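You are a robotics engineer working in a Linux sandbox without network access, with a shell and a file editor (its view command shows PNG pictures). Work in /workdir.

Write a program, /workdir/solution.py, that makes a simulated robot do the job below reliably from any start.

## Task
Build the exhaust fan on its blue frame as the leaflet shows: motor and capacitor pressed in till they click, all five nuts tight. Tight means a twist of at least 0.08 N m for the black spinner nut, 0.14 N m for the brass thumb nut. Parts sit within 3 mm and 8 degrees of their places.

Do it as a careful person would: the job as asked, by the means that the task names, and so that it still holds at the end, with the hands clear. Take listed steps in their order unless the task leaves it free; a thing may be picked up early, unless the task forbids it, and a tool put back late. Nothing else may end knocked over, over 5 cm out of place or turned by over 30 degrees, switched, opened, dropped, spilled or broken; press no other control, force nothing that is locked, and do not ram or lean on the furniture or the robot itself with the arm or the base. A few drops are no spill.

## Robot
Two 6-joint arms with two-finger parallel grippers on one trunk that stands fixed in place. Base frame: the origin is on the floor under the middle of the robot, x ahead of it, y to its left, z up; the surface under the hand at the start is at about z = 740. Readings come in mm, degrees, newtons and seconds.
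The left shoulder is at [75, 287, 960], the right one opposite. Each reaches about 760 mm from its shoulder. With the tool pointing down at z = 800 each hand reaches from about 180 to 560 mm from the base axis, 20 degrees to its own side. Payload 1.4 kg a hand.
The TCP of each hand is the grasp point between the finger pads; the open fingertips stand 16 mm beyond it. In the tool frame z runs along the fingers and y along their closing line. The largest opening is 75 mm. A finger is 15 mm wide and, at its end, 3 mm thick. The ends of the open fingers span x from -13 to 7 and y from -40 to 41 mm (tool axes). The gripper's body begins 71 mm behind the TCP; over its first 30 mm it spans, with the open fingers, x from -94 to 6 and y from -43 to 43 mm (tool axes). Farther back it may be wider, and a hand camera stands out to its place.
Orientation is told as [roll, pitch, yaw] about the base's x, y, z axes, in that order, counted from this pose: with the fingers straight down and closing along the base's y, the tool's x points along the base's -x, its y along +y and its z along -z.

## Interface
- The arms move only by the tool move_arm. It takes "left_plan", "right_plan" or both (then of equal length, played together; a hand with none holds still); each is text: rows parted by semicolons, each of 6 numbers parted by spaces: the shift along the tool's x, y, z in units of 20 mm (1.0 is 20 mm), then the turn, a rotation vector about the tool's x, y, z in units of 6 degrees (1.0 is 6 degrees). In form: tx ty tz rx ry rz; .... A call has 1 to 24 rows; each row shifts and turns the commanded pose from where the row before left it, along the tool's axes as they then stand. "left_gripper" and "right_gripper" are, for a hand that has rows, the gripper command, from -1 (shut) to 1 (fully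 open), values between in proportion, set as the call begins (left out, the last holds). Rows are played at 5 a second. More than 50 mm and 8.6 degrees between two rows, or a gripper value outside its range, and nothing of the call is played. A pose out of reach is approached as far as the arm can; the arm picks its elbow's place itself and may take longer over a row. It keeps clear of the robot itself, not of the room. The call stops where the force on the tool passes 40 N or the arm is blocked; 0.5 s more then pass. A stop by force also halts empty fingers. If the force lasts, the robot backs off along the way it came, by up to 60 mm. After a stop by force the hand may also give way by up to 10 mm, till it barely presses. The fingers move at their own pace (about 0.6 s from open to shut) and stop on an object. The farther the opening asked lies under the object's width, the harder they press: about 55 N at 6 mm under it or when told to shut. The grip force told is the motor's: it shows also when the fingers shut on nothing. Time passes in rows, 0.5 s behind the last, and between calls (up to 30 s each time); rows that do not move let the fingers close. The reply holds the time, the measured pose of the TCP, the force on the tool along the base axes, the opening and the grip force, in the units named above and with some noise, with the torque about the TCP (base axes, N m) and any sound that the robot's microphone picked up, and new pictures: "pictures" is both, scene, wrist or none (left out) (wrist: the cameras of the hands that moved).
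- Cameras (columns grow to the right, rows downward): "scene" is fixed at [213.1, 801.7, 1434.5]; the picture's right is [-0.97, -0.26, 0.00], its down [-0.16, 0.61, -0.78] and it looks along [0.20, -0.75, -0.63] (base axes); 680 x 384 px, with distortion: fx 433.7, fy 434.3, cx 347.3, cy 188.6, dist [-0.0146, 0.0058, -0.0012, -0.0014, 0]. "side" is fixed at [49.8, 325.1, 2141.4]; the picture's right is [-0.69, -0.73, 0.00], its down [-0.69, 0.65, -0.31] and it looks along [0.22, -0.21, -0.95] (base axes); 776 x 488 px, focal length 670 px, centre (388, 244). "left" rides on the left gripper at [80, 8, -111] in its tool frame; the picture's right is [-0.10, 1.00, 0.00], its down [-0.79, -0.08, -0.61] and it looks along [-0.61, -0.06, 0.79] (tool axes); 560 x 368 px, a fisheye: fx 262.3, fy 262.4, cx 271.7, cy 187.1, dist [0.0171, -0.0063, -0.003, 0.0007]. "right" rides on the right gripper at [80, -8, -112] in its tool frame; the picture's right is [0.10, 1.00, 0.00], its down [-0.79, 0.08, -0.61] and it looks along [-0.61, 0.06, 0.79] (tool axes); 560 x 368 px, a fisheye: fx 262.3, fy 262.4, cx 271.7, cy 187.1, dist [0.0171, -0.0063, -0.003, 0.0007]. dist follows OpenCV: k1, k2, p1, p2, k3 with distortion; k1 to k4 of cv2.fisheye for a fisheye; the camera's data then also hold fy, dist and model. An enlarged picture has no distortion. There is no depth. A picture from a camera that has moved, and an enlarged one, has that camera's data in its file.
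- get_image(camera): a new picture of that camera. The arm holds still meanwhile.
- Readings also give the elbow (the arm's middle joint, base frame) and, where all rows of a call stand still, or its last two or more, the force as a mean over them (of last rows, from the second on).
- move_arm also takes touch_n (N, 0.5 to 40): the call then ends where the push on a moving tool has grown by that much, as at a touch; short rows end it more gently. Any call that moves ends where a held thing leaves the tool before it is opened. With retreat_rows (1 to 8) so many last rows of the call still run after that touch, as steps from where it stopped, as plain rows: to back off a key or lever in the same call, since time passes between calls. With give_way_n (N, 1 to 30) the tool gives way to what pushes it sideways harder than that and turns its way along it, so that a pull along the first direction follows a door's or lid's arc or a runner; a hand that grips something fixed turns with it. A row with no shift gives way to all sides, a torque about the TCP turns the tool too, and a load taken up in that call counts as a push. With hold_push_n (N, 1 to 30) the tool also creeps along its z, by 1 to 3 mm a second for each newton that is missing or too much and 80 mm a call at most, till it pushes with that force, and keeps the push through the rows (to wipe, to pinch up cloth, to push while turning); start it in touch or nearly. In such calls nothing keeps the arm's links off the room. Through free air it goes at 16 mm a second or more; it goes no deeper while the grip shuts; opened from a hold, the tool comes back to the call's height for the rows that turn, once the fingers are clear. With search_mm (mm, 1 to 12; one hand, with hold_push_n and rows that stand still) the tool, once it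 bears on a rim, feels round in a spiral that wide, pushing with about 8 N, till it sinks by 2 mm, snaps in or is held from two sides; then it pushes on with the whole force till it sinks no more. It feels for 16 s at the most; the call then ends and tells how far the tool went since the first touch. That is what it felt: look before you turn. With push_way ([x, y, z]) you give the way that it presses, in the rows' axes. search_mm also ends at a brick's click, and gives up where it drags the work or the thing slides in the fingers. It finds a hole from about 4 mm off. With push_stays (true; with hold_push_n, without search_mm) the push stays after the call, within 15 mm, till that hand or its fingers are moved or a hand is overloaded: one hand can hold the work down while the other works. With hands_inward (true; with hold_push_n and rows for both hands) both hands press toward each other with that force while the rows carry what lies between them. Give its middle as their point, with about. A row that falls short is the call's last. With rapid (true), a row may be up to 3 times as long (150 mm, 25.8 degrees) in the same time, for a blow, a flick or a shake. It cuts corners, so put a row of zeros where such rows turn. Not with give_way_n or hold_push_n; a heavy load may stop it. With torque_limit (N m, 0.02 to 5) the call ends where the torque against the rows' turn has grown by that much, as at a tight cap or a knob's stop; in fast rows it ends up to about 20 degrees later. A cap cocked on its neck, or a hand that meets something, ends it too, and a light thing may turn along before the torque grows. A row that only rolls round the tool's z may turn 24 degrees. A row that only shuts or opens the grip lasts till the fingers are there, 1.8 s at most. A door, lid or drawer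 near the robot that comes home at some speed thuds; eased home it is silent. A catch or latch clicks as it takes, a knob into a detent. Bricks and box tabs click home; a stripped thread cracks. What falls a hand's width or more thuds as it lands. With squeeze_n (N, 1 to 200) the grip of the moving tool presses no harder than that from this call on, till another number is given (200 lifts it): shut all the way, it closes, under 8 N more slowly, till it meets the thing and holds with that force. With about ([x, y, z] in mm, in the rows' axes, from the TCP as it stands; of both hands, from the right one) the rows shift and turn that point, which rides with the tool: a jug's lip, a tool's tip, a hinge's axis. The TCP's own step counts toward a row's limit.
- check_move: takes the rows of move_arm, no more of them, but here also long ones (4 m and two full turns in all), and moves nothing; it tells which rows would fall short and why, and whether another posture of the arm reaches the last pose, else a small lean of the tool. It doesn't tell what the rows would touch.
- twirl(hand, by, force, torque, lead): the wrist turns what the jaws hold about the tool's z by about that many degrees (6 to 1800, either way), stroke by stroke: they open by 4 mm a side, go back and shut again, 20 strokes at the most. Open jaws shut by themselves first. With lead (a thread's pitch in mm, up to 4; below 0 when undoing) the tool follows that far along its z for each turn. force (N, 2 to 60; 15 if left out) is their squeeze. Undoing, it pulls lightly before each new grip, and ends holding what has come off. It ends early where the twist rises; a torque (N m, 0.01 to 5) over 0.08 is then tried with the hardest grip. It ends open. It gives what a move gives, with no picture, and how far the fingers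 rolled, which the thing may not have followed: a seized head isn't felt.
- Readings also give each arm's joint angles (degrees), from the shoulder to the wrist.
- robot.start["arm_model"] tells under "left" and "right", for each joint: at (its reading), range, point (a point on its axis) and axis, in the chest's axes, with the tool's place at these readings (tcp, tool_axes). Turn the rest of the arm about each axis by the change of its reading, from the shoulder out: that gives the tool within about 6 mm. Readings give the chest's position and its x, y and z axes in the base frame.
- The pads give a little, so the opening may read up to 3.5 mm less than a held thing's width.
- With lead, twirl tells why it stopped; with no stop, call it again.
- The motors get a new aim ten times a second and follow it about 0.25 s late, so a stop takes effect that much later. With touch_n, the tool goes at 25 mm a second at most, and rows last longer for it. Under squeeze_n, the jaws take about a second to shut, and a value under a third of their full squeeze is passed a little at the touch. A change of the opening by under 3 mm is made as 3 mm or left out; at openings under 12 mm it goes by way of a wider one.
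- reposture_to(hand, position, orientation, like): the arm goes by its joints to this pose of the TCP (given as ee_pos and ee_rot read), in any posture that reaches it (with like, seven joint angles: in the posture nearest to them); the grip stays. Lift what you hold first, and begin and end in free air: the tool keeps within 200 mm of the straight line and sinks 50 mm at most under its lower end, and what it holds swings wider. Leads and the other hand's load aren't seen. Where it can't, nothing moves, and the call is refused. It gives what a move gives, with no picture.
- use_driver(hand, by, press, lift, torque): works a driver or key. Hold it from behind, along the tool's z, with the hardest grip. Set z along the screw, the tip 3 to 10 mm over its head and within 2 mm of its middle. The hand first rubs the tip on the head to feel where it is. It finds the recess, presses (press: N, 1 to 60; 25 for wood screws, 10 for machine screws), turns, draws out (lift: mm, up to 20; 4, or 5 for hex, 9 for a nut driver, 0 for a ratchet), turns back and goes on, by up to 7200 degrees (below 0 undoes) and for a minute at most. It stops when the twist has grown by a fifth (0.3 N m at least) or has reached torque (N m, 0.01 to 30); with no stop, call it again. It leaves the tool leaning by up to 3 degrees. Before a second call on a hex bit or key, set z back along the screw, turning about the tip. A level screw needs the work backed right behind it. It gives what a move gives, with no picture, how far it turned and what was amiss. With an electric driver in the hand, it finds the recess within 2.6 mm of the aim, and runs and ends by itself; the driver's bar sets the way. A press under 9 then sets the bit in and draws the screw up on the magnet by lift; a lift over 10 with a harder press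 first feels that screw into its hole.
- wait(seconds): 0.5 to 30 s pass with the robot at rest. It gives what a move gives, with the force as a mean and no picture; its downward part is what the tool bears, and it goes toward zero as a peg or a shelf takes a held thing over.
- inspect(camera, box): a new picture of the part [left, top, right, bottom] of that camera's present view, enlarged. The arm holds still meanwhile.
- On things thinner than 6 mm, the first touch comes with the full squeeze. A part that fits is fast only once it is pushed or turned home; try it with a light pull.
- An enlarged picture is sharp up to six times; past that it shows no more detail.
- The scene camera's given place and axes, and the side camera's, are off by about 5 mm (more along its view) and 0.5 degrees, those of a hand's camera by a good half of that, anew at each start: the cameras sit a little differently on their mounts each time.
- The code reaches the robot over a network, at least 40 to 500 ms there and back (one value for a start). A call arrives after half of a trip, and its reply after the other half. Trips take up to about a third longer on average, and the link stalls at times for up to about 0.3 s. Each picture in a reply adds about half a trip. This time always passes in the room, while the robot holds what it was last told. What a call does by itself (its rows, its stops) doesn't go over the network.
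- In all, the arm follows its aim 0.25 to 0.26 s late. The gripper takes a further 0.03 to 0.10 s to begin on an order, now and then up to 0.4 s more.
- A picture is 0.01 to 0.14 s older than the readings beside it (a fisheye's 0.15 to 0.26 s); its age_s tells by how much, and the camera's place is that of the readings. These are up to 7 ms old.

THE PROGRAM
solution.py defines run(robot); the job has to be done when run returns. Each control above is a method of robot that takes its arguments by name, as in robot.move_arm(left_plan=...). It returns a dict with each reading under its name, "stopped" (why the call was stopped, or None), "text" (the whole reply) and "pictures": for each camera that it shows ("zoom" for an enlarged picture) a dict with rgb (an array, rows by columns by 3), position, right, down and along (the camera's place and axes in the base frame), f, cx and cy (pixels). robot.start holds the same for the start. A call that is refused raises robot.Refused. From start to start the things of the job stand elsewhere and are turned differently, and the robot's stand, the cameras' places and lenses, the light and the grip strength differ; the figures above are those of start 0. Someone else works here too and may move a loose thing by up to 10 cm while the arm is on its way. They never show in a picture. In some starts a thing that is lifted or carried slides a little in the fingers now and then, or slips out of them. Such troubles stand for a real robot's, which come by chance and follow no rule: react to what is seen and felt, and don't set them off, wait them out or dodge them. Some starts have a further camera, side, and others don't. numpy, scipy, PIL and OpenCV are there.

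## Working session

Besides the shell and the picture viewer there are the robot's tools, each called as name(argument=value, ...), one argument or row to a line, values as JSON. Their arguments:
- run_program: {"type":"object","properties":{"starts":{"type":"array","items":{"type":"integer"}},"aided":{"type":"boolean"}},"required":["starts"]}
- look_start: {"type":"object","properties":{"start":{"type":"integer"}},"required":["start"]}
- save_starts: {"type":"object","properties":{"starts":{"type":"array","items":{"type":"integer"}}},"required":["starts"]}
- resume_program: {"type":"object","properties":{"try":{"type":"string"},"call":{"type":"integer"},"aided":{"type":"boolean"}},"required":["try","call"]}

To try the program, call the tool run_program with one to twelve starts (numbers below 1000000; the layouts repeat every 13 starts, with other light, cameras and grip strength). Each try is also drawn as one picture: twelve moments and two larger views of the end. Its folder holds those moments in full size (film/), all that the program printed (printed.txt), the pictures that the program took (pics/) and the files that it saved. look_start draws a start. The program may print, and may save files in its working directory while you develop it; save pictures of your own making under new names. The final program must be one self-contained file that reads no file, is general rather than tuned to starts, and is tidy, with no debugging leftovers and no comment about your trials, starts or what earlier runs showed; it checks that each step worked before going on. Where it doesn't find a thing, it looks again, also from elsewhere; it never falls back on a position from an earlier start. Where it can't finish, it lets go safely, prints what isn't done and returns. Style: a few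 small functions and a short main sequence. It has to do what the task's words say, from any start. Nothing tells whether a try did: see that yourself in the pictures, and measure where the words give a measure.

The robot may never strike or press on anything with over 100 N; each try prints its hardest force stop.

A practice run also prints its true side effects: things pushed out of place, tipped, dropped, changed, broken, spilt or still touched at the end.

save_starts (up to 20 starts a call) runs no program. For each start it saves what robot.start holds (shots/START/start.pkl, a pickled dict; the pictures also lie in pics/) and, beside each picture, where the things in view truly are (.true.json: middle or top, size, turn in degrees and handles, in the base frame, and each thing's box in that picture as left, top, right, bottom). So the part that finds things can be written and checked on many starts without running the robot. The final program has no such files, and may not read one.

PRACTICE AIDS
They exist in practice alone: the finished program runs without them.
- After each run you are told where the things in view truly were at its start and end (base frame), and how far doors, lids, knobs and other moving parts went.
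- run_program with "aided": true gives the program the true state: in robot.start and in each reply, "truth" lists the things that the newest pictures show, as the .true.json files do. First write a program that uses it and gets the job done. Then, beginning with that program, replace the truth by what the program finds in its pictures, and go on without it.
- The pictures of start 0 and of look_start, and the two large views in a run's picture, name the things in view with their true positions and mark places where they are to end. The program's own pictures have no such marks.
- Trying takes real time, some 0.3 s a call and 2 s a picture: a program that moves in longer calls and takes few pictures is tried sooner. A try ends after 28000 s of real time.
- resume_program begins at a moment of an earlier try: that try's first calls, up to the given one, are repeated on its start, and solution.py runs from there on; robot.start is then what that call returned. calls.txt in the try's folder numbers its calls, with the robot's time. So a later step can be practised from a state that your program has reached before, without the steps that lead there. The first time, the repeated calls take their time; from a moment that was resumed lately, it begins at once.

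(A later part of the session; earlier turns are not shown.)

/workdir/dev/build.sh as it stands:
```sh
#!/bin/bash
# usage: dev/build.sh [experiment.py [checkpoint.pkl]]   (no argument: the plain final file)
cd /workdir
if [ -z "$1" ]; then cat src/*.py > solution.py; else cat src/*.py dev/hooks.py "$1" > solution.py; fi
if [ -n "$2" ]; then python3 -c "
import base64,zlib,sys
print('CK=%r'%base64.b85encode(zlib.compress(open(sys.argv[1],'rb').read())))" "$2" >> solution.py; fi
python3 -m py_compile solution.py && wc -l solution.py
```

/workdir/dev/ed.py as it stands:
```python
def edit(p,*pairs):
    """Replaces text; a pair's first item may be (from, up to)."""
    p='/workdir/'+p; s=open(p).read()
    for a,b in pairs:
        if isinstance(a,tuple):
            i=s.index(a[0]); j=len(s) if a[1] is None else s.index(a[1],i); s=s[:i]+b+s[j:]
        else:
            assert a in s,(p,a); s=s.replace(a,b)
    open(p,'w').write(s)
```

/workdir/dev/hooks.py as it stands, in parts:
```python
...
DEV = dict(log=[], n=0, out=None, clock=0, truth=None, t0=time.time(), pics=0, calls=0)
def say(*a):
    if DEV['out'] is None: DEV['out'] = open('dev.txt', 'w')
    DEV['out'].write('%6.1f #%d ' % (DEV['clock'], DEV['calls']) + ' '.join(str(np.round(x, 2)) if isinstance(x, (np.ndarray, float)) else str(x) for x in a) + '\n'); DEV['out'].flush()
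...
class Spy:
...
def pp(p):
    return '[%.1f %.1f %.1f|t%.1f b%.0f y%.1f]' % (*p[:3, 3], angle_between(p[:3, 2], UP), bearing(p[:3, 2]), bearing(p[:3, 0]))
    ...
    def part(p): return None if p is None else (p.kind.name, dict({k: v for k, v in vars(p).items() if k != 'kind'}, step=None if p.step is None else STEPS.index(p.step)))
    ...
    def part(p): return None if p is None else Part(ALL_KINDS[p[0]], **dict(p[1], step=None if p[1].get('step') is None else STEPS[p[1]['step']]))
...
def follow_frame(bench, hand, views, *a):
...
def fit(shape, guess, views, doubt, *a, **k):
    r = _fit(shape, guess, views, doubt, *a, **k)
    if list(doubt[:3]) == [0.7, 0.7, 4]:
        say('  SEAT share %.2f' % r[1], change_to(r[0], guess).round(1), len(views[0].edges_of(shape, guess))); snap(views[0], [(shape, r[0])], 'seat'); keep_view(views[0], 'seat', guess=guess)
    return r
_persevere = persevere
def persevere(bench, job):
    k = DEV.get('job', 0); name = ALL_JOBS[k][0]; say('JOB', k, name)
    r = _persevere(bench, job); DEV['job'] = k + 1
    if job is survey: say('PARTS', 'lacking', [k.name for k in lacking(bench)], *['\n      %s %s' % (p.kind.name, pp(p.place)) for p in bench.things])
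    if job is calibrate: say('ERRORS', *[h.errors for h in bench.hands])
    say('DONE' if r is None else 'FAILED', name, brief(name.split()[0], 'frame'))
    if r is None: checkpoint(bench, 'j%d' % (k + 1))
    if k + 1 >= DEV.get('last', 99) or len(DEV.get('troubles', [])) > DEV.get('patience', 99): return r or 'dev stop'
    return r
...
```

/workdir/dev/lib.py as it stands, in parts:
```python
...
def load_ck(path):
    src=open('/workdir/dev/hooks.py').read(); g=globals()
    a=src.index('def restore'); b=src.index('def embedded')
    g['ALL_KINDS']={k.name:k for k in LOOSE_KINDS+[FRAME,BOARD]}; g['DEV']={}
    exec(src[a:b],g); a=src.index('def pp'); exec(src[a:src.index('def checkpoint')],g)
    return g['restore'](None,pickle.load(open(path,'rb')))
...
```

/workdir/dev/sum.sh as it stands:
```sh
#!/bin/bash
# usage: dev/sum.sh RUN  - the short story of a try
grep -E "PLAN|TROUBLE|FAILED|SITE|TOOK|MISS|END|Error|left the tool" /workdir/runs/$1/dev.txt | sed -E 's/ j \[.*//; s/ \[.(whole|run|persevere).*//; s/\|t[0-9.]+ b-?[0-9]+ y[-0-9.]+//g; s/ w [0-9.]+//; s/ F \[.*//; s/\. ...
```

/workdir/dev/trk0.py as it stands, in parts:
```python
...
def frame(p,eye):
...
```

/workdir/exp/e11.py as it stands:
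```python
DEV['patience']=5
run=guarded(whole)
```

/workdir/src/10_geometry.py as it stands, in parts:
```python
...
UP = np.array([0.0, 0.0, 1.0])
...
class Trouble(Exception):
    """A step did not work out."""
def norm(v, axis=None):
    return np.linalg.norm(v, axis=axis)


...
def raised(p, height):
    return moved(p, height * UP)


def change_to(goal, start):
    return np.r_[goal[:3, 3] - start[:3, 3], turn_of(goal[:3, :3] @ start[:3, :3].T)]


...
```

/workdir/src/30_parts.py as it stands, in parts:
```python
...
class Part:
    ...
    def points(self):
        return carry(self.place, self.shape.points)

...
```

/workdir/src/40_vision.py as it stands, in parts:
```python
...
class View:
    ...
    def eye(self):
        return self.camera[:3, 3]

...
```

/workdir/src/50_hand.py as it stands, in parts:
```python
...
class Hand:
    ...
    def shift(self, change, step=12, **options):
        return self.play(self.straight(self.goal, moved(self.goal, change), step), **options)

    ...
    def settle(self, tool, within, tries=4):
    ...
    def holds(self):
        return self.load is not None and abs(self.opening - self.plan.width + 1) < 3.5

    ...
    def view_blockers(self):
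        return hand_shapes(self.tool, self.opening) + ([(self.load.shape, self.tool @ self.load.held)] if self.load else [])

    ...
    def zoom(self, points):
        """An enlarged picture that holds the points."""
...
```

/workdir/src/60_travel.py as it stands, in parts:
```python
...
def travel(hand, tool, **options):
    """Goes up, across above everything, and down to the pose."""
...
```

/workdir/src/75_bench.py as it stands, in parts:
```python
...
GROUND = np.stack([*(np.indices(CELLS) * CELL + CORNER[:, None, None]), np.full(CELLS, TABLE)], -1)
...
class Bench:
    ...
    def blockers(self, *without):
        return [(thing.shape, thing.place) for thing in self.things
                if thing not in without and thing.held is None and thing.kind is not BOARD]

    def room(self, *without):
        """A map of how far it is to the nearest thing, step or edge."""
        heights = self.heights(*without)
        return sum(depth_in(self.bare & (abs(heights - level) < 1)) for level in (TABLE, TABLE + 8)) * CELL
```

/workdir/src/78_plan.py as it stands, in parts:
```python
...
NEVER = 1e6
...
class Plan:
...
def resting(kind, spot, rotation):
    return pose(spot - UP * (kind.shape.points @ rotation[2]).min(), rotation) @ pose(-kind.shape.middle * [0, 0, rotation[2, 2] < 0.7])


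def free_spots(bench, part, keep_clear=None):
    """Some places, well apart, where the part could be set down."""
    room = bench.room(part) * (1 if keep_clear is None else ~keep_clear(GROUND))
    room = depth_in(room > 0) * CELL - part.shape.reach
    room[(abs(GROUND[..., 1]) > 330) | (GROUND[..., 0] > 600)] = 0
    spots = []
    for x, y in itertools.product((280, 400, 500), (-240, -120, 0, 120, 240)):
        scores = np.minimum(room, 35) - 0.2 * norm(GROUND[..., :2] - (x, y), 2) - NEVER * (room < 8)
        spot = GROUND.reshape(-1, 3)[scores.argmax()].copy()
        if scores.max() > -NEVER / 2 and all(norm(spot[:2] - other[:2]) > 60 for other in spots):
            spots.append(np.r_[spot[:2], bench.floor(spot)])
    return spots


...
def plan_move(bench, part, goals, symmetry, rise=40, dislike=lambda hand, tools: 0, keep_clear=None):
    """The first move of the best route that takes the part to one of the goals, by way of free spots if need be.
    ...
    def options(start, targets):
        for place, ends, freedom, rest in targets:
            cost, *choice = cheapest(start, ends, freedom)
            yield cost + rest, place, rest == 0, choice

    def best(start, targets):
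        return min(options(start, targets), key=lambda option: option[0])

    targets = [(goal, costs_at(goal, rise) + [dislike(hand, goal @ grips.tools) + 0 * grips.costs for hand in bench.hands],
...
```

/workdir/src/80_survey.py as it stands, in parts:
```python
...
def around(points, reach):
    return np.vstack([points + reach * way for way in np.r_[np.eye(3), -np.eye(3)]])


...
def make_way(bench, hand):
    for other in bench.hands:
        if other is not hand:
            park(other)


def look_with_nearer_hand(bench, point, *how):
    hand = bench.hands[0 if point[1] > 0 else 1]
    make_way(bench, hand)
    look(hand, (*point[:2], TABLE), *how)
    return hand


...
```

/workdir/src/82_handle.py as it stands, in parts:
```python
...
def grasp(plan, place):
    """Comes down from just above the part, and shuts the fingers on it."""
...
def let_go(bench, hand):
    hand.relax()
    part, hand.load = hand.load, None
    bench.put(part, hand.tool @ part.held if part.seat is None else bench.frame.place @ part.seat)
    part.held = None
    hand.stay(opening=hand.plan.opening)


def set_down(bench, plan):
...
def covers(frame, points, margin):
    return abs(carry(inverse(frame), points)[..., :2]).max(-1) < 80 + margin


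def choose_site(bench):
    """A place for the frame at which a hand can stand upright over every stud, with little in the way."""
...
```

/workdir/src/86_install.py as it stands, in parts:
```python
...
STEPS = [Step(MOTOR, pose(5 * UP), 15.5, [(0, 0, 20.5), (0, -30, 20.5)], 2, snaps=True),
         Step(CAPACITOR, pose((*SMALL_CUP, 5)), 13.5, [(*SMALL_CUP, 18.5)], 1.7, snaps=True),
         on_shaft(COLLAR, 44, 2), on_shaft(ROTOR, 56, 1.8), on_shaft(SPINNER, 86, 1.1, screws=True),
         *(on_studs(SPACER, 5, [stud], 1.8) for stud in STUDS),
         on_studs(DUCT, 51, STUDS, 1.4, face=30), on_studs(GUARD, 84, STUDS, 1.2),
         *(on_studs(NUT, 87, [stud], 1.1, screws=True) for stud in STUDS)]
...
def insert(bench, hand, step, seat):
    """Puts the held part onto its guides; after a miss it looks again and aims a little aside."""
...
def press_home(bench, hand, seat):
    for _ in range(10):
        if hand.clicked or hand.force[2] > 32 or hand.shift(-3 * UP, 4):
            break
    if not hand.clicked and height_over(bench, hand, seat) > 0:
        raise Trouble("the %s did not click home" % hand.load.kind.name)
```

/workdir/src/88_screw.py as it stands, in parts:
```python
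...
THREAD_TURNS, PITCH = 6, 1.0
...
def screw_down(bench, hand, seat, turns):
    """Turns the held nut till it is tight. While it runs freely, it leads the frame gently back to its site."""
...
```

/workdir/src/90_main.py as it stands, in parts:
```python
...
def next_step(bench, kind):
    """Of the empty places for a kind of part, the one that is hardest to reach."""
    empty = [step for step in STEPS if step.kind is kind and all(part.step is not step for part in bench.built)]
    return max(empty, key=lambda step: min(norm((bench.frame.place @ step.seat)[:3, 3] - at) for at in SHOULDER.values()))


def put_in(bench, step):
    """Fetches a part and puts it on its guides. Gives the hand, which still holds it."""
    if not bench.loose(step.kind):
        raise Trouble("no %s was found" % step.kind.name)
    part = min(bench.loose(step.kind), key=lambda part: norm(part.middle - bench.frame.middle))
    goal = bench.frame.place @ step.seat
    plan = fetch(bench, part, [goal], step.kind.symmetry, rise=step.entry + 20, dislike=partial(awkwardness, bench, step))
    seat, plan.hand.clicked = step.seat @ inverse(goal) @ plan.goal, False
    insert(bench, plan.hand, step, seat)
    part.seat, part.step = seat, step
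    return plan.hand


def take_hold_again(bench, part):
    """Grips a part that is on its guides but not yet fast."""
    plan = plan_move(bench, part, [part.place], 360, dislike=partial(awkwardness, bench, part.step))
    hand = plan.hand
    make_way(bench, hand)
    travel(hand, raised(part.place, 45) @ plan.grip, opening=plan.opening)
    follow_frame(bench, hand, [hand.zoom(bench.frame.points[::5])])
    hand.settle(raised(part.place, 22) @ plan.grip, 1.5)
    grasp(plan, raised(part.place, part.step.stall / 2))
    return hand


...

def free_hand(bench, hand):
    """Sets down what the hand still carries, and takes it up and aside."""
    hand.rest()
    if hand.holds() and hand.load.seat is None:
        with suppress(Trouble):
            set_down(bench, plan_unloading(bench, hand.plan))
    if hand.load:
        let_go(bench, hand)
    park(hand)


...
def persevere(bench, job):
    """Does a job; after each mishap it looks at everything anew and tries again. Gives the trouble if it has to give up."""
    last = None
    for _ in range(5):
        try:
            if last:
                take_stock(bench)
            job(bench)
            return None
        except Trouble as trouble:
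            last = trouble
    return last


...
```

```bash
cd /workdir && python3 - <<'E'
import sys; sys.path.insert(0,'dev')
from ed import edit
edit('src/78_plan.py',
("""    room[(abs(GROUND[..., 1]) > 330) | (GROUND[..., 0] > 600)] = 0
    spots = []
    for x, y in itertools.product((280, 400, 500), (-240, -120, 0, 120, 240)):
        scores = np.minimum(room, 35) - 0.2 * norm(GROUND[..., :2] - (x, y), 2) - NEVER * (room < 8)
""","""    barred = (room < 6) | (abs(GROUND[..., 1]) > 460) | (GROUND[..., 0] > 620)
    merit = np.minimum(room, 35) - np.maximum(abs(GROUND[..., 1]) - 320, 0) / 2 - NEVER * barred
    spots = []
    for x, y in itertools.product((280, 400, 500), (-240, -120, 0, 120, 240)):
        scores = merit - 0.2 * norm(GROUND[..., :2] - (x, y), 2)
"""),
("""        return min(options(start, targets), key=lambda option: option[0])
""","""        return min(options(start, targets), key=lambda option: option[0], default=(NEVER, None, False, [0] * 4))
"""))
edit('src/90_main.py',
("""    insert(bench, plan.hand, step, seat)
    part.seat, part.step = seat, step
    return plan.hand
""","""    try:
        insert(bench, plan.hand, step, seat)
    except Trouble:
        if not plan.hand.holds() and norm(change_to(plan.hand.tool @ part.held, bench.frame.place @ seat)[:2]) < 4:
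            part.seat, part.step = seat, step  # it may have slipped onto its guides, which is checked next
        raise
    part.seat, part.step = seat, step
    return plan.hand
"""),
("""    hand.settle(raised(part.place, 22) @ plan.grip, 1.5)
    grasp(plan, raised(part.place, part.step.stall / 2))
    return hand
""","""    hand.settle(raised(part.place, 22) @ plan.grip, 1.5)
    grasp(plan, raised(part.place, part.step.stall / 2))
    return hand
"""),
("""        except Trouble as trouble:
            last = trouble
""","""        except MISHAPS as trouble:
            last = trouble
"""),
("""        with suppress(Trouble):
            free_hand(bench, hand)
""","""        with suppress(*MISHAPS):
            free_hand(bench, hand)
"""),
("""        with suppress(Trouble):
            set_down(bench, plan_unloading""","""        with suppress(*MISHAPS):
            set_down(bench, plan_unloading"""),
("""def free_hand(bench, hand):""","""MISHAPS = (Trouble, ValueError, IndexError, ArithmeticError, cv2.error)  # a picture that shows too little can break a fit


def free_hand(bench, hand):"""))
E
sed -n '/^def take_hold_again/,/^# ---.*after a mishap/p' src/90_main.py; cat src/45_recognise.py; sed -n '/^def slide/,$p' src/40_vision.py
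```

```text
def take_hold_again(bench, part):
    """Grips a part that is on its guides but not yet fast."""
    plan = plan_move(bench, part, [part.place], 360, dislike=partial(awkwardness, bench, part.step))
    hand = plan.hand
    make_way(bench, hand)
    travel(hand, raised(part.place, 45) @ plan.grip, opening=plan.opening)
    follow_frame(bench, hand, [hand.zoom(bench.frame.points[::5])])
    hand.settle(raised(part.place, 22) @ plan.grip, 1.5)
    grasp(plan, raised(part.place, part.step.stall / 2))
    return hand


def check_seat(bench, hand, part):
    """Looks whether a part sits in its place."""
    view = hand.zoom(np.vstack([around(bench.frame.points[::5], 15), part.points]))
    follow_frame(bench, hand, [view], 45, 24)
    view.blockers = hand.view_blockers() + bench.blockers(part)
    place, share = fit(part.shape, part.place, [view], [0.7, 0.7, 4, 0.5, 0.5, 2], 8)
    if share < 0.25 or abs(change_to(place, part.place)[2]) > 4:
        part.seat = part.step = None
        raise Trouble("the %s is not in its place" % part.kind.name)
    part.done = True


def install(bench, kind):
    begun = next((part for part in bench.built if not part.done), None)
    if begun and not (begun.step.snaps or begun.step.screws):
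        return check_seat(bench, look_with_nearer_hand(bench, begun.middle, 330), begun)
    hand = take_hold_again(bench, begun) if begun else put_in(bench, next_step(bench, kind))
    part, step = hand.load, hand.load.step
    if step.snaps:
        press_home(bench, hand, part.seat)
    if step.screws:
        screw_down(bench, hand, part.seat, THREAD_TURNS / 2 if begun else THREAD_TURNS)
    let_go(bench, hand)
    hand.shift(45 * UP)
    check_seat(bench, hand, part)


# ---------------------------------------------------------------- after a mishap


# ---------------------------------------------------------------- recognising parts

KEY_POINTS = np.array(list(itertools.product((-5.9, -3, 3, 5.9), (-27, -32, -34.9), (5, 12, 19, 22.1))))


def in_sight(view, shape, place, points):
    """Which of a shape's own points the view shows."""
    outer = carry(place, points)
    return ~shape.hides(points, carry(inverse(place), view.eye), -0.08) & view.shows(outer) & ~view.blocked(outer)


def has_colour(view, colour, points):
    columns, rows = view.pixels(points).round().astype(int).T
    return view.colours[colour][rows, columns] if len(points) else np.zeros(0, bool)


def colour_share(view, kind, place):
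    points = carry(place, kind.paint[in_sight(view, kind.shape, place, kind.paint)])
    return np.mean(np.r_[has_colour(view, kind.colour, points), 0.7])


def key_turned_right(view, place):
    """The motor spun about its shaft so that its key, screws and label lie on those in the view."""
    marks, blur = np.vstack(MOTOR.shape.marks), max(2, 0.6 * view.scale(place[:3, 3]))

    def score(guess):
        edges = carry_edges(guess, marks[in_sight(view, MOTOR.shape, guess, marks[:, :3])])
        misses, clear = view.nearest_steps(*view.across(edges), blur) if len(edges) else (0, 0)
        orange = has_colour(view, "orange", carry(guess, KEY_POINTS[in_sight(view, MOTOR.shape, guess, KEY_POINTS)]))
        sunk = max(0, place[2, 3] - 27 - carry(guess, KEY_POINTS)[:, 2].min())
        return np.sum(clear * np.exp(-0.5 * (misses / blur) ** 2) - 0.35) + 2 * np.sum(orange - 0.5) - 3 * sunk
    return max((place @ spun(spin) for spin in range(0, 360, 3)), key=score)


def label_evidence(view, place):
    """Above zero if the capacitor's label, with its print and its two rims, is at the end where the pose has it."""
    heights = np.arange(3, 37.01, 0.25)
    toward = bearing(carry(inverse(place), view.eye))
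    angles = np.radians(toward + np.arange(-60, 61, 4))
    points = carry(place, [(10.1 * np.cos(a), 10.1 * np.sin(a), z) for z in heights for a in angles])
    light = sample(view.tones, view.pixels(points).reshape(len(heights), -1, 2))[..., 0]
    light[(view.blocked(points, 1.5) | ~view.shows(points)).reshape(light.shape)] = np.nan
    light = np.ma.masked_invalid(light)
    printed = (light < 0.55 * np.ma.median(light)).filled(False).sum(1)
    bend = abs(np.ma.median((2 * light[3:-3] - light[:-6] - light[6:]) / np.ma.median(light), 1)).filled(0)

    def rims(z):
        return sum(bend[abs(z[3:-3] - rim) < 0.8].max() for rim in (17.85, 33.85))
    return printed @ (heights - 20) / (printed.sum() + 40) + 30 * (rims(heights) - rims(40 - heights))


def turned_over(kind, place):
    return place @ pose(2 * kind.shape.middle[2] * UP, turn(x=180))


def resting_poses(kind, view, pixel, floor):
    """The ways in which a part could rest on a floor so that its colour shows at the pixel."""
    for tilt in kind.tilts:
        level = tilt in (0, 180)
        step = 12 if kind.shape.reach < 30 else 6
        for yaw in range(0, 360, step) if not level else range(0, 90, step) if kind.symmetry == 90 else [0]:
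            place = pose(rotation=turn(z=yaw) @ turn(y=tilt))
            heights = carry(place, kind.shape.points)[:, 2]
            anchor = carry(place, 76 * UP if kind is SPACER and level else kind.paint.mean(0))
            place[:3, 3] = ground_points(view, pixel, floor + anchor[2] - heights.min())[0] - anchor
            yield place


def fit_resting(shape, guess, view, spread, thorough=False):
    tilt = angle_between(guess[:3, 2], UP)
    rolling, tipping = (0.7, 0.7) if tilt < 3 or tilt > 177 else (8, 1.5) if abs(tilt - 90) < 5 else (8, 8)
    doubt, axes = [10, 10, 2.5, rolling, tipping, 8], turn(z=bearing(guess[:3, 2]))
    return fit_well(shape, guess, view, doubt, spread, axes) if thorough else fit(shape, guess, [view], doubt, spread, axes=axes)


def examine(kind, view, guesses, reach):
    """The pose near one of the guesses that fits the view best, and a mark from 0 to 1."""
    shape, best = MOTOR_BODY if kind is MOTOR else kind.shape, (None, 0.0)
    for tilt in {round(angle_between(guess[:3, 2], UP)) for guess in guesses}:
        alike = [guess for guess in guesses if round(angle_between(guess[:3, 2], UP)) == tilt]
        starts = slide(shape, alike, view, reach)[:4] + alike * (len(alike) == 1)
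        rough = [fit_resting(shape, start, view, max(12, 3 * view.scale(start[:3, 3]))) for start in starts]
        for place, _ in sorted(rough, key=lambda result: -result[1])[:2]:
            place, share = fit_resting(shape, place, view, 5, True)
            if kind is MOTOR:
                place, share = fit_resting(kind.shape, key_turned_right(view, place), view, 6, True)
                share *= 1 if view.shows(carry(place, [90 * UP]))[0] else 0.7
            if kind is CAPACITOR and share > 0.3 and label_evidence(view, place) < 0:
                place, share = fit_resting(shape, turned_over(kind, place), view, 4)
            mark = share * min(1, 0.6 + colour_share(view, kind, place) * 0.8) * (0.9 if tilt > 170 else 1)
            if mark > best[1]:
                best = place, mark
    return best
def slide(shape, guesses, view, reach, colour="thing", paint=None, ways=np.eye(3)[:2]):
    """Slides each guess along the two ways, by up to reach mm, to where it meets the most edges and its paint (or all
    its points) the most of the colour; best first."""
    scale = view.scale(carry(guesses[0], shape.middle))
    step = max(2.0, reach * scale / 14)
    tones = cv2.GaussianBlur(view.tones, (0, 0), step * 0.6)
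    slopes = [cv2.Sobel(tones, -1, *order) * step / 8 / (tones[..., :1] + 25) for order in ((1, 0), (0, 1))]
    covered = cv2.GaussianBlur(np.float32(view.colours[colour]), (0, 0), step * 0.6)
    ticks = np.arange(-int(reach * scale / step), int(reach * scale / step) + 1) * step
    shifts = np.array([s for s in itertools.product(ticks, ticks) if np.hypot(*s) <= reach * scale])
    results = []
    for guess in guesses:
        edges = view.edges_of(shape, guess)
        if len(edges) < 12:
            continue
        pixels, normals = view.across(carry_edges(guess, edges[::1 + len(edges) // 160]))
        dx, dy = (sample(slope, pixels + shifts[:, None]) for slope in slopes)
        across = norm(dx * normals[:, :1] + dy * normals[:, 1:], 2)
        along = norm(dx * normals[:, 1:] - dy * normals[:, :1], 2)
        scores = np.minimum(np.maximum(across - 1.5 * along, 0), 0.12).mean(1)
        body, weight = (shape.points[::1 + len(shape.points) // 120], 0.08) if paint is None else (paint, 0.2)
        scores += weight * sample(covered, view.pixels(carry(guess, body)) + shifts[:, None]).mean(1)
        middle = carry(guess, shape.middle)
        per_mm = (view.pixels(middle + ways) - view.pixels(middle)).T
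        results.append((scores.max(), moved(guess, np.linalg.solve(per_mm, shifts[scores.argmax()]) @ ways)))
    return [place for _, place in sorted(results, key=lambda result: -result[0])]


def ground_points(view, pixels, height):
    """Where the rays through the pixels meet a level plane."""
    flat = (np.atleast_2d(pixels) - view.centre) / view.focal
    if view.fisheye is None:
        rays = np.c_[flat, np.ones(len(flat))]
    else:
        radius = norm(flat, 1)[:, None] + 1e-9
        angles = np.linspace(0, 1.5, 200)
        angle = np.interp(radius, view.bent(angles), angles)
        rays = np.c_[flat / radius * np.sin(angle), np.cos(angle)]
    rays = rays @ view.camera[:3, :3].T
    return view.eye + rays * ((height - view.eye[2]) / np.minimum(rays[:, 2], -1e-3))[:, None]


def colour_masks(rgb):
    """Which pixels have each of the parts' colours."""
    rgb = cv2.GaussianBlur(rgb.astype(np.float32), (0, 0), 0.7) + 4
    red, blue = np.log(rgb[..., 0] / rgb[..., 1]), np.log(rgb[..., 2] / rgb[..., 1])
    light = rgb.mean(2)
    hue, depth = np.degrees(np.arctan2(-blue, red)), np.hypot(red, blue)
    wood = (hue > 32) & (hue < 72) & (depth > 0.25) & (depth < 0.68)
    light = light / (np.median(light[wood]) if wood.mean() > 0.05 else 95)
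    plain = (red - blue < 0.3) & (abs(red) < 0.18) & (abs(blue) < 0.2)
    return {"blue": (blue > 0.17) & (red < -0.15), "red": (depth > 0.55) & (abs(hue) < 28),
            "orange": (depth > 0.65) & (hue > 32) & (hue < 58), "yellow": (depth > 0.7) & (hue > 62) & (hue < 105),
            "white": plain & (light > 1.2), "grey": plain & (light > 0.45), "black": (red - blue < 0.4) & (light < 0.8),
            "wood": wood, "thing": ~wood, "any": light > 0}


def white_balance(rgb):
    """The gains that give the table in a picture its usual colour."""
    wood = np.median(rgb[colour_masks(rgb)["wood"]] + 4.0, 0)
    return np.clip(np.nan_to_num(np.exp([0.25, 0, -0.3]) * wood[1] / wood, nan=1), 0.9, 1.1)


def blobs(mask):
    """The pixels of each patch, the largest first."""
    count, labels, stats, _ = cv2.connectedComponentsWithStats(mask.astype(np.uint8))
    order = [k for k in 1 + np.argsort(-stats[1:, cv2.CC_STAT_AREA]) if stats[k, cv2.CC_STAT_AREA] >= 6]
    return [np.argwhere(labels == k)[:, ::-1].astype(float) for k in order[:60]]
```

```bash
cd /workdir && python3 - <<'E'
import sys; sys.path.insert(0,'dev')
from ed import edit
edit('src/90_main.py',
(("def take_hold_again","# ---------------------------------------------------------------- after a mishap"),'''def height_seen(bench, hand, part):
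    """Looks how far above its seat a part is. One that is not on its guides counts as loose again."""
    view = hand.zoom(np.vstack([around(bench.frame.points[::5], 15), part.points]))
    follow_frame(bench, hand, [view], 45, 24)
    view.blockers = hand.view_blockers() + bench.blockers(part)
    best = part.place, 0
    for height in (0, part.step.stall):
        if best[1] < 0.55:
            found = fit(part.shape, raised(part.place, height), [view], [0.7, 0.7, 4, 0.5, 0.5, 2], 8)
            best = max(best, found, key=lambda result: result[1])
    height = change_to(best[0], part.place)[2]
    if best[1] < 0.25 or not -4 < height < part.step.stall + 4:
        part.seat = part.step = None
        raise Trouble("the %s is not in its place" % part.kind.name)
    return max(height, 0)


def take_hold_again(bench, part, height):
    """Grips a part that is on its guides but not yet fast."""
    plan = plan_move(bench, part, [part.place], 360, dislike=partial(awkwardness, bench, part.step))
    hand = plan.hand
    make_way(bench, hand)
    travel(hand, raised(part.place, 45) @ plan.grip, opening=plan.opening)
    follow_frame(bench, hand, [hand.zoom(bench.frame.points[::5])])
    hand.settle(raised(part.place, 22) @ plan.grip, 1.5)
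    try:
        grasp(plan, raised(part.place, height))
    except Trouble:
        if hand.opening < 4:
            part.seat = part.step = None
        raise
    return hand


def make_fast(bench, hand, height):
    part = hand.load
    if part.step.snaps:
        press_home(bench, hand, part.seat)
    if part.step.screws:
        screw_down(bench, hand, part.seat, min(height / PITCH, THREAD_TURNS))
    let_go(bench, hand)
    hand.shift(45 * UP)
    if height_seen(bench, hand, part) > 4:
        raise Trouble("the %s stands too high" % part.kind.name)


def install(bench, kind):
    """Builds in the next part of a kind, or finishes the one that a mishap left half done."""
    part = next((part for part in bench.built if not part.done), None)
    if part:
        height = height_seen(bench, look_with_nearer_hand(bench, part.middle, 330), part)
        if part.step.stall:
            make_fast(bench, take_hold_again(bench, part, height), height)
    else:
        hand = put_in(bench, next_step(bench, kind))
        part = hand.load
        make_fast(bench, hand, part.step.stall)
    part.done = True


'''))
E
python3 - <<'E'
exec(open('/workdir/dev/lib.py').read())
print([(s.kind.name,s.stall) for s in STEPS][:5], STEPS[-1].stall)
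b=load_ck('/workdir/runs/041_start4/ck_100_j2.pkl')
site=choose_site(b); print(pp(site))
def in_the_way(points): return covers(site, points, 25) | covers(b.frame.place, points, 10)
for part in b.parts:
    if covers(site, part.points, 12).any():
        rotation = np.eye(3) if part.tilt < 20 else part.place[:3, :3]
        spots = [resting(part.kind, spot, rotation) for spot in free_spots(b, part, in_the_way)]
        print(part.kind.name,[pp(s) for s in spots]); p=plan_move(b,part,spots,0,keep_clear=in_the_way); print(p.hand.side,pp(p.goal),p.final)
E
```

```text
[('motor', 4), ('capacitor', 4), ('collar', 0), ('rotor', 0), ('spinner nut', 6.0)] 8.099999999999994
[340.0 -20.0 740.0|t0.0 b0 y0.0]
rotor ['[618.0 -360.0 740.0|t0.0 b0 y0.0]']
right [618.0 -360.0 740.0|t0.0 b0 y-130.0] True
```

```bash
cd /workdir && python3 - <<'E'
import sys; sys.path.insert(0,'dev')
from ed import edit
edit('exp/e11.py',("""    r = _persevere(bench, job); DEV""","""    r = _persevere(bench, telling(job)); DEV"""),
("_persevere = persevere\n","""def telling(job):
    def f(bench):
        try: return job(bench)
        except Trouble: raise
        except Exception as e:
            say('TROUBLE-ERROR', traceback.format_exc()); DEV['troubles'] = DEV.get('troubles', []) + ['#%d %r' % (DEV['calls'], e)]; raise
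    return f
take_stock = telling(take_stock)
_persevere = persevere
"""))
E
dev/build.sh exp/e11.py
```

```text
2215 solution.pyTraceback (most recent call last):
  File "<stdin>", line 3, in <module>
  File "/workdir/dev/ed.py", line 8, in edit
    assert a in s,(p,a); s=s.replace(a,b)
           ^^^^^^
AssertionError: ('/workdir/exp/e11.py', '    r = _persevere(bench, job); DEV')
```

run_program(
  starts=[4,2,11,0],
  aided=true,
)

```text
start 4: the program ran to its end; ended at 1070 s after 472 calls; force stops 0; side effects: xf nut on the floor; picture: runs/042_start4/film.png
truly, at the start (base frame, mm): blue exhaust fan frame middle [521.0, -34.0, 791.0], turned -91.0 degrees; yellow shaft collar middle [265.0, -224.0, 746.0], turned -147.0 degrees; small red rotor middle [334.0, -19.0, 755.0], turned -22.0 degrees; cream duct ring middle [392.0, 157.0, 756.0], turned -94.0 degrees; small black guard middle [598.0, 176.0, 759.0], turned -1.0 degrees; long spacer middle [418.0, -185.0, 786.0], turned 90.0 degrees; long spacer middle [418.0, -235.0, 786.0], turned 90.0 degrees; long spacer middle [418.0, -285.0, 786.0], turned 90.0 degrees; long spacer middle [418.0, -335.0, 786.0], turned 90.0 degrees; small grey motor middle [520.0, -200.0, 762.0], turned -42.0 degrees; small round capacitor middle [694.0, -295.0, 750.0], turned -148.0 degrees; black spinner nut middle [638.0, -165.0, 749.0], turned 99.0 degrees; brass thumb nut middle [499.0, -354.0, 747.0], turned -90.0 degrees; brass thumb nut middle [565.0, -284.0, 747.0], turned 91.0 degrees; brass thumb nut middle [285.0, -176.0, 751.0], turned -87.0 degrees; brass thumb nut middle [456.0, -283.0, 750.0], turned 138.0 degrees
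truly, at the end (base frame, mm): blue exhaust fan frame middle [525.0, -141.0, 791.0], turned 149.0 degrees; yellow shaft collar middle [252.0, -228.0, 746.0], turned -153.0 degrees; small red rotor middle [631.0, -375.0, 755.0], turned -149.0 degrees; cream duct ring middle [392.0, 157.0, 756.0], turned -94.0 degrees; small black guard middle [598.0, 176.0, 759.0], turned -1.0 degrees; long spacer middle [387.0, -198.0, 786.0], turned 123.0 degrees; long spacer middle [386.0, -248.0, 786.0], turned 101.0 degrees; long spacer middle [385.0, -298.0, 786.0], turned 98.0 degrees; long spacer middle [384.0, -348.0, 786.0], turned 95.0 degrees; small grey motor middle [537.0, -201.0, 761.0], turned -81.0 degrees; small round capacitor middle [694.0, -295.0, 750.0], turned -148.0 degrees; black spinner nut middle [638.0, -165.0, 749.0], turned 99.0 degrees; brass thumb nut middle [499.0, -354.0, 747.0], turned -90.0 degrees; brass thumb nut middle [565.0, -284.0, 747.0], turned 91.0 degrees; brass thumb nut middle [467.0, -126.0, 12.0], turned 46.0 degrees; brass thumb nut middle [447.0, -281.0, 747.0], turned 147.0 degrees
Stopped, because the frame was not found. Not done: motor, capacitor, collar, rotor, spinner nut, spacer, spacer, spacer, spacer, duct, guard, thumb nut, thumb nut, thumb nut, thumb nut.
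['#287 the right arm was stopped on its way: stopped in r', '#378 something is in the way of the right hand', '#396 the motor did not stay where it was put', '#400 the frame is not where it was', '#404 the frame is not where it was', '#408 the frame is not where it was', '#412 the frame is not where it was', '#416 the frame is not where it was', '#420 the frame is not where it was', '#420 the frame was not found', '#425 the frame is not where it was', '#429 the frame is not where it was', '#433 the frame is not where it was', '#437 the frame is not where it was', '#441 the frame is not where it was', '#445 the frame is not where it was', '#445 the frame was not found', '#450 the frame is not where it was', '#454 the frame is not where it was', '#458 the frame is not where it was', '#462 the frame is not where it was', '#466 the frame is not where it was', '#470 the frame is not where it was', '#470 the frame was not found']

start 2: the program ran to its end; ended at 2260 s after 1202 calls; force stops 0; side effects: none; picture: runs/042_start2/film.png
truly, at the start (base frame, mm): blue exhaust fan frame middle [584.0, 14.0, 791.0], turned -168.0 degrees; yellow shaft collar middle [409.0, -356.0, 746.0], turned 64.0 degrees; small red rotor middle [394.0, 12.0, 755.0], turned 35.0 degrees; cream duct ring middle [386.0, 310.0, 756.0], turned -50.0 degrees; small black guard middle [682.0, 248.0, 759.0], turned -101.0 degrees; long spacer middle [468.0, -135.0, 786.0], turned 90.0 degrees; long spacer middle [468.0, -185.0, 786.0], turned 90.0 degrees; long spacer middle [468.0, -235.0, 786.0], turned 90.0 degrees; long spacer middle [468.0, -285.0, 786.0], turned 90.0 degrees; small grey motor middle [673.0, -393.0, 762.0], turned -91.0 degrees; small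 round capacitor middle [541.0, -269.0, 750.0], turned 81.0 degrees; black spinner nut middle [375.0, -202.0, 757.0], turned 94.0 degrees; brass thumb nut middle [473.0, 140.0, 747.0], turned -92.0 degrees; brass thumb nut middle [659.0, -131.0, 747.0], turned -158.0 degrees; brass thumb nut middle [549.0, -349.0, 747.0], turned -168.0 degrees; brass thumb nut middle [370.0, -148.0, 755.0], turned 130.0 degrees
truly, at the end (base frame, mm): blue exhaust fan frame middle [369.0, 12.0, 791.0], turned 179.0 degrees; yellow shaft collar middle [368.0, 12.0, 791.0], turned -151.0 degrees; small red rotor middle [370.0, 10.0, 812.0], turned -117.0 degrees; cream duct ring middle [368.0, 12.0, 808.0], turned -1.0 degrees; small black guard middle [368.0, 12.0, 844.0], turned 179.0 degrees; long spacer middle [435.0, 77.0, 784.0], turned 22.0 degrees; long spacer middle [433.0, -55.0, 784.0], turned 68.0 degrees; long spacer middle [301.0, -52.0, 784.0], turned -174.0 degrees; long spacer middle [304.0, 80.0, 784.0], turned 67.0 degrees; small grey motor middle [369.0, 17.0, 792.0], turned 179.0 degrees; small round capacitor middle [316.0, 13.0, 766.0], turned -102.0 degrees; black spinner nut middle [369.0, 12.0, 836.0], turned 122.0 degrees; brass thumb nut middle [433.0, -55.0, 835.0], turned 49.0 degrees; brass thumb nut middle [301.0, -52.0, 835.0], turned -166.0 degrees; brass thumb nut middle [304.0, 80.0, 835.0], turned 53.0 degrees; brass thumb nut middle [436.0, 77.0, 835.0], turned 112.0 degrees
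The fan is built.
['#868 something is in the way of the left hand', '#1163 the thumb nut stands too high']

start 11: the program ran to its end; ended at 1856 s after 955 calls; force stops 8, the hardest at 51 N; side effects: none; picture: runs/042_start11/film.png
truly, at the start (base frame, mm): blue exhaust fan frame middle [471.0, 65.0, 791.0], turned -88.0 degrees; yellow shaft collar middle [250.0, -31.0, 746.0], turned -175.0 degrees; small red rotor middle [268.0, 86.0, 755.0], turned 141.0 degrees; cream duct ring middle [295.0, 302.0, 756.0], turned 99.0 degrees; small black guard middle [511.0, 274.0, 759.0], turned 89.0 degrees; long spacer middle [368.0, -85.0, 786.0], turned 90.0 degrees; long spacer middle [368.0, -135.0, 786.0], turned 90.0 degrees; long spacer middle [368.0, -185.0, 786.0], turned 90.0 degrees; long spacer middle [368.0, -235.0, 786.0], turned 90.0 degrees; small grey motor middle [659.0, -282.0, 762.0], turned -38.0 degrees; small round capacitor middle [316.0, -325.0, 750.0], turned 64.0 degrees; black spinner nut middle [449.0, -133.0, 749.0], turned 55.0 degrees; brass thumb nut middle [258.0, -297.0, 747.0], turned 163.0 degrees; brass thumb nut middle [585.0, 98.0, 747.0], turned -32.0 degrees; brass thumb nut middle [540.0, -200.0, 747.0], turned -141.0 degrees; brass thumb nut middle [597.0, -27.0, 747.0], turned -50.0 degrees
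truly, at the end (base frame, mm): blue exhaust fan frame middle [325.0, 66.0, 791.0], turned -104.0 degrees; yellow shaft collar middle [250.0, -31.0, 746.0], turned -175.0 degrees; small red rotor middle [479.0, -308.0, 755.0], turned -43.0 degrees; cream duct ring middle [295.0, 302.0, 756.0], turned 99.0 degrees; small black guard middle [511.0, 274.0, 759.0], turned 89.0 degrees; long spacer middle [373.0, -78.0, 786.0], turned 94.0 degrees; long spacer middle [376.0, -128.0, 786.0], turned 94.0 degrees; long spacer middle [380.0, -178.0, 786.0], turned 94.0 degrees; long spacer middle [384.0, -228.0, 786.0], turned 83.0 degrees; small grey motor middle [320.0, 67.0, 792.0], turned -104.0 degrees; small round capacitor middle [313.0, 21.0, 774.0], turned -112.0 degrees; black spinner nut middle [449.0, -133.0, 749.0], turned 55.0 degrees; brass thumb nut middle [258.0, -297.0, 747.0], turned 163.0 degrees; brass thumb nut middle [585.0, 98.0, 747.0], turned -32.0 degrees; brass thumb nut middle [540.0, -200.0, 747.0], turned -141.0 degrees; brass thumb nut middle [597.0, -27.0, 747.0], turned -50.0 degrees
Stopped, because no capacitor was found. Not done: capacitor, collar, rotor, spinner nut, spacer, spacer, spacer, spacer, duct, guard, thumb nut, thumb nut, thumb nut, thumb nut.
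['#416 the frame is not where it was', '#582 the capacitor does not go in', '#747 the capacitor stands too high', '#834 the capacitor is not in its place', '#953 no capacitor was found']

start 0: the program ran to its end; ended at 2408 s after 1353 calls; force stops 0; side effects: none; picture: runs/042_start0/film.png
truly, at the start (base frame, mm): blue exhaust fan frame middle [466.0, 63.0, 791.0], turned -93.0 degrees; yellow shaft collar middle [451.0, -110.0, 746.0], turned -125.0 degrees; small red rotor middle [282.0, 52.0, 755.0], turned -121.0 degrees; cream duct ring middle [375.0, 307.0, 756.0], turned -96.0 degrees; small black guard middle [557.0, 255.0, 759.0], turned 178.0 degrees; long spacer middle [368.0, -85.0, 786.0], turned 90.0 degrees; long spacer middle [368.0, -135.0, 786.0], turned 90.0 degrees; long spacer middle [368.0, -185.0, 786.0], turned 90.0 degrees; long spacer middle [368.0, -235.0, 786.0], turned 90.0 degrees; small grey motor middle [569.0, -94.0, 762.0], turned -175.0 degrees; small round capacitor middle [447.0, -293.0, 750.0], turned -71.0 degrees; black spinner nut middle [346.0, -288.0, 749.0], turned -7.0 degrees; brass thumb nut middle [238.0, -323.0, 747.0], turned 77.0 degrees; brass thumb nut middle [490.0, -210.0, 747.0], turned 107.0 degrees; brass thumb nut middle [286.0, -319.0, 747.0], turned -39.0 degrees; brass thumb nut middle [213.0, -138.0, 747.0], turned -171.0 degrees
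truly, at the end (base frame, mm): blue exhaust fan frame middle [326.0, 53.0, 791.0], turned -2.0 degrees; small red rotor middle [328.0, 53.0, 812.0], turned -52.0 degrees; cream duct ring middle [326.0, 53.0, 808.0], turned -91.0 degrees; small black guard middle [326.0, 53.0, 844.0], turned 178.0 degrees; long spacer middle [391.0, -14.0, 784.0], turned 68.0 degrees; long spacer middle [393.0, 117.0, 784.0], turned 78.0 degrees; long spacer middle [258.0, -11.0, 784.0], turned 59.0 degrees; long spacer middle [262.0, 121.0, 784.0], turned 60.0 degrees; small grey motor middle [326.0, 48.0, 792.0], turned -2.0 degrees; small round capacitor middle [379.0, 52.0, 766.0], turned -65.0 degrees; black spinner nut middle [326.0, 53.0, 836.0], turned -128.0 degrees; brass thumb nut middle [262.0, 121.0, 835.0], turned -144.0 degrees; brass thumb nut middle [394.0, 117.0, 835.0], turned -93.0 degrees; brass thumb nut middle [258.0, -11.0, 835.0], turned 116.0 degrees; brass thumb nut middle [390.0, -15.0, 835.0], turned -89.0 degrees; brown spares box left lid wing middle [286.0, -483.0, 741.0], turned to 0.0 degrees (shut 90.0, open 0.0)
truly, parts that move: brown spares box left lid wing turns from 90 (shut) to 0 (open) degrees: 0 at the start, 0 to 0 on the way, 0 at the end
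The fan is built.
['#341 the left arm was stopped on its way: stopped in ro', '#985 the thumb nut has slipped out of the fingers', '#1241 something is in the way of the right hand', '#1258 the thumb nut is not in its place']
```

```bash
cd /workdir; dev/sum.sh 042_start4 170 | head -24; grep -n "STOPPED" runs/042_start4/dev.txt | cut -c1-300 | head
```

```text
 197 #102 SITE [350 -20 740]
 197 #102 PLAN rotor right final [323 -6 740] -> [618 -360 740] lean 25 -> 25
 243 #132 PLAN frame right final [514 -24 740] -> [350 -20 740] lean 20 -> 20
 516 #270 PLAN motor right via [546 -147 765] -> [576 -178 765] lean 16 -> 16
 551 #287 STOPPED move_arm stopped in row 19 (right hand): the held thing left the tool; the commanded pose is now the measured one
 551 #287 TROUBLE the right arm was stopped on its way: stopped in row 19 (right hand): the held thing left the tool; the commanded pose is now the measured one
 705 #355 TOOK STOCK [349 -19 740] lacking []
 705 #355 PLAN motor right via [493 -63 765] -> [530 -178 740] lean 46 -> 45
 767 #378 TROUBLE something is in the way of the right hand ['install', 'put_in', 'fetch', 'set_down', 'sink_traced', 'sink_to', 'nudge']
 798 #396 TROUBLE the motor did not stay where it was put
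 818 #400 TROUBLE the frame is not where it was
 832 #404 TROUBLE the frame is not where it was
 846 #408 TROUBLE the frame is not where it was
 860 #412 TROUBLE the frame is not where it was
 874 #416 TROUBLE the frame is not where it was
 888 #420 TROUBLE the frame is not where it was
 888 #420 TROUBLE the frame was not found
 903 #425 TROUBLE the frame is not where it was
 917 #429 TROUBLE the frame is not where it was
 931 #433 TROUBLE the frame is not where it was
 945 #437 TROUBLE the frame is not where it was
 959 #441 TROUBLE the frame is not where it was
 973 #445 TROUBLE the frame is not where it was
 973 #445 TROUBLE the frame was not found
94: 238.1 #127 STOPPED move_arm stopped in row 2 (right hand): the force on the tool changed by as much as was asked; the commanded pose now lies on the row's line, as far along as the tool got
104: 281.3 #155 STOPPED move_arm stopped in row 5 (right hand): the force on the tool changed by as much as was asked; the commanded pose now lies on the row's line, as far along as the tool got
210: 551.5 #287 STOPPED move_arm stopped in row 19 (right hand): the held thing left the tool; the commanded pose is now the measured one
277: 792.4 #391 STOPPED move_arm stopped in row 4 (right hand): the force on the tool changed by as much as was asked; the commanded pose now lies on the row's line, as far along as the tool got
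```

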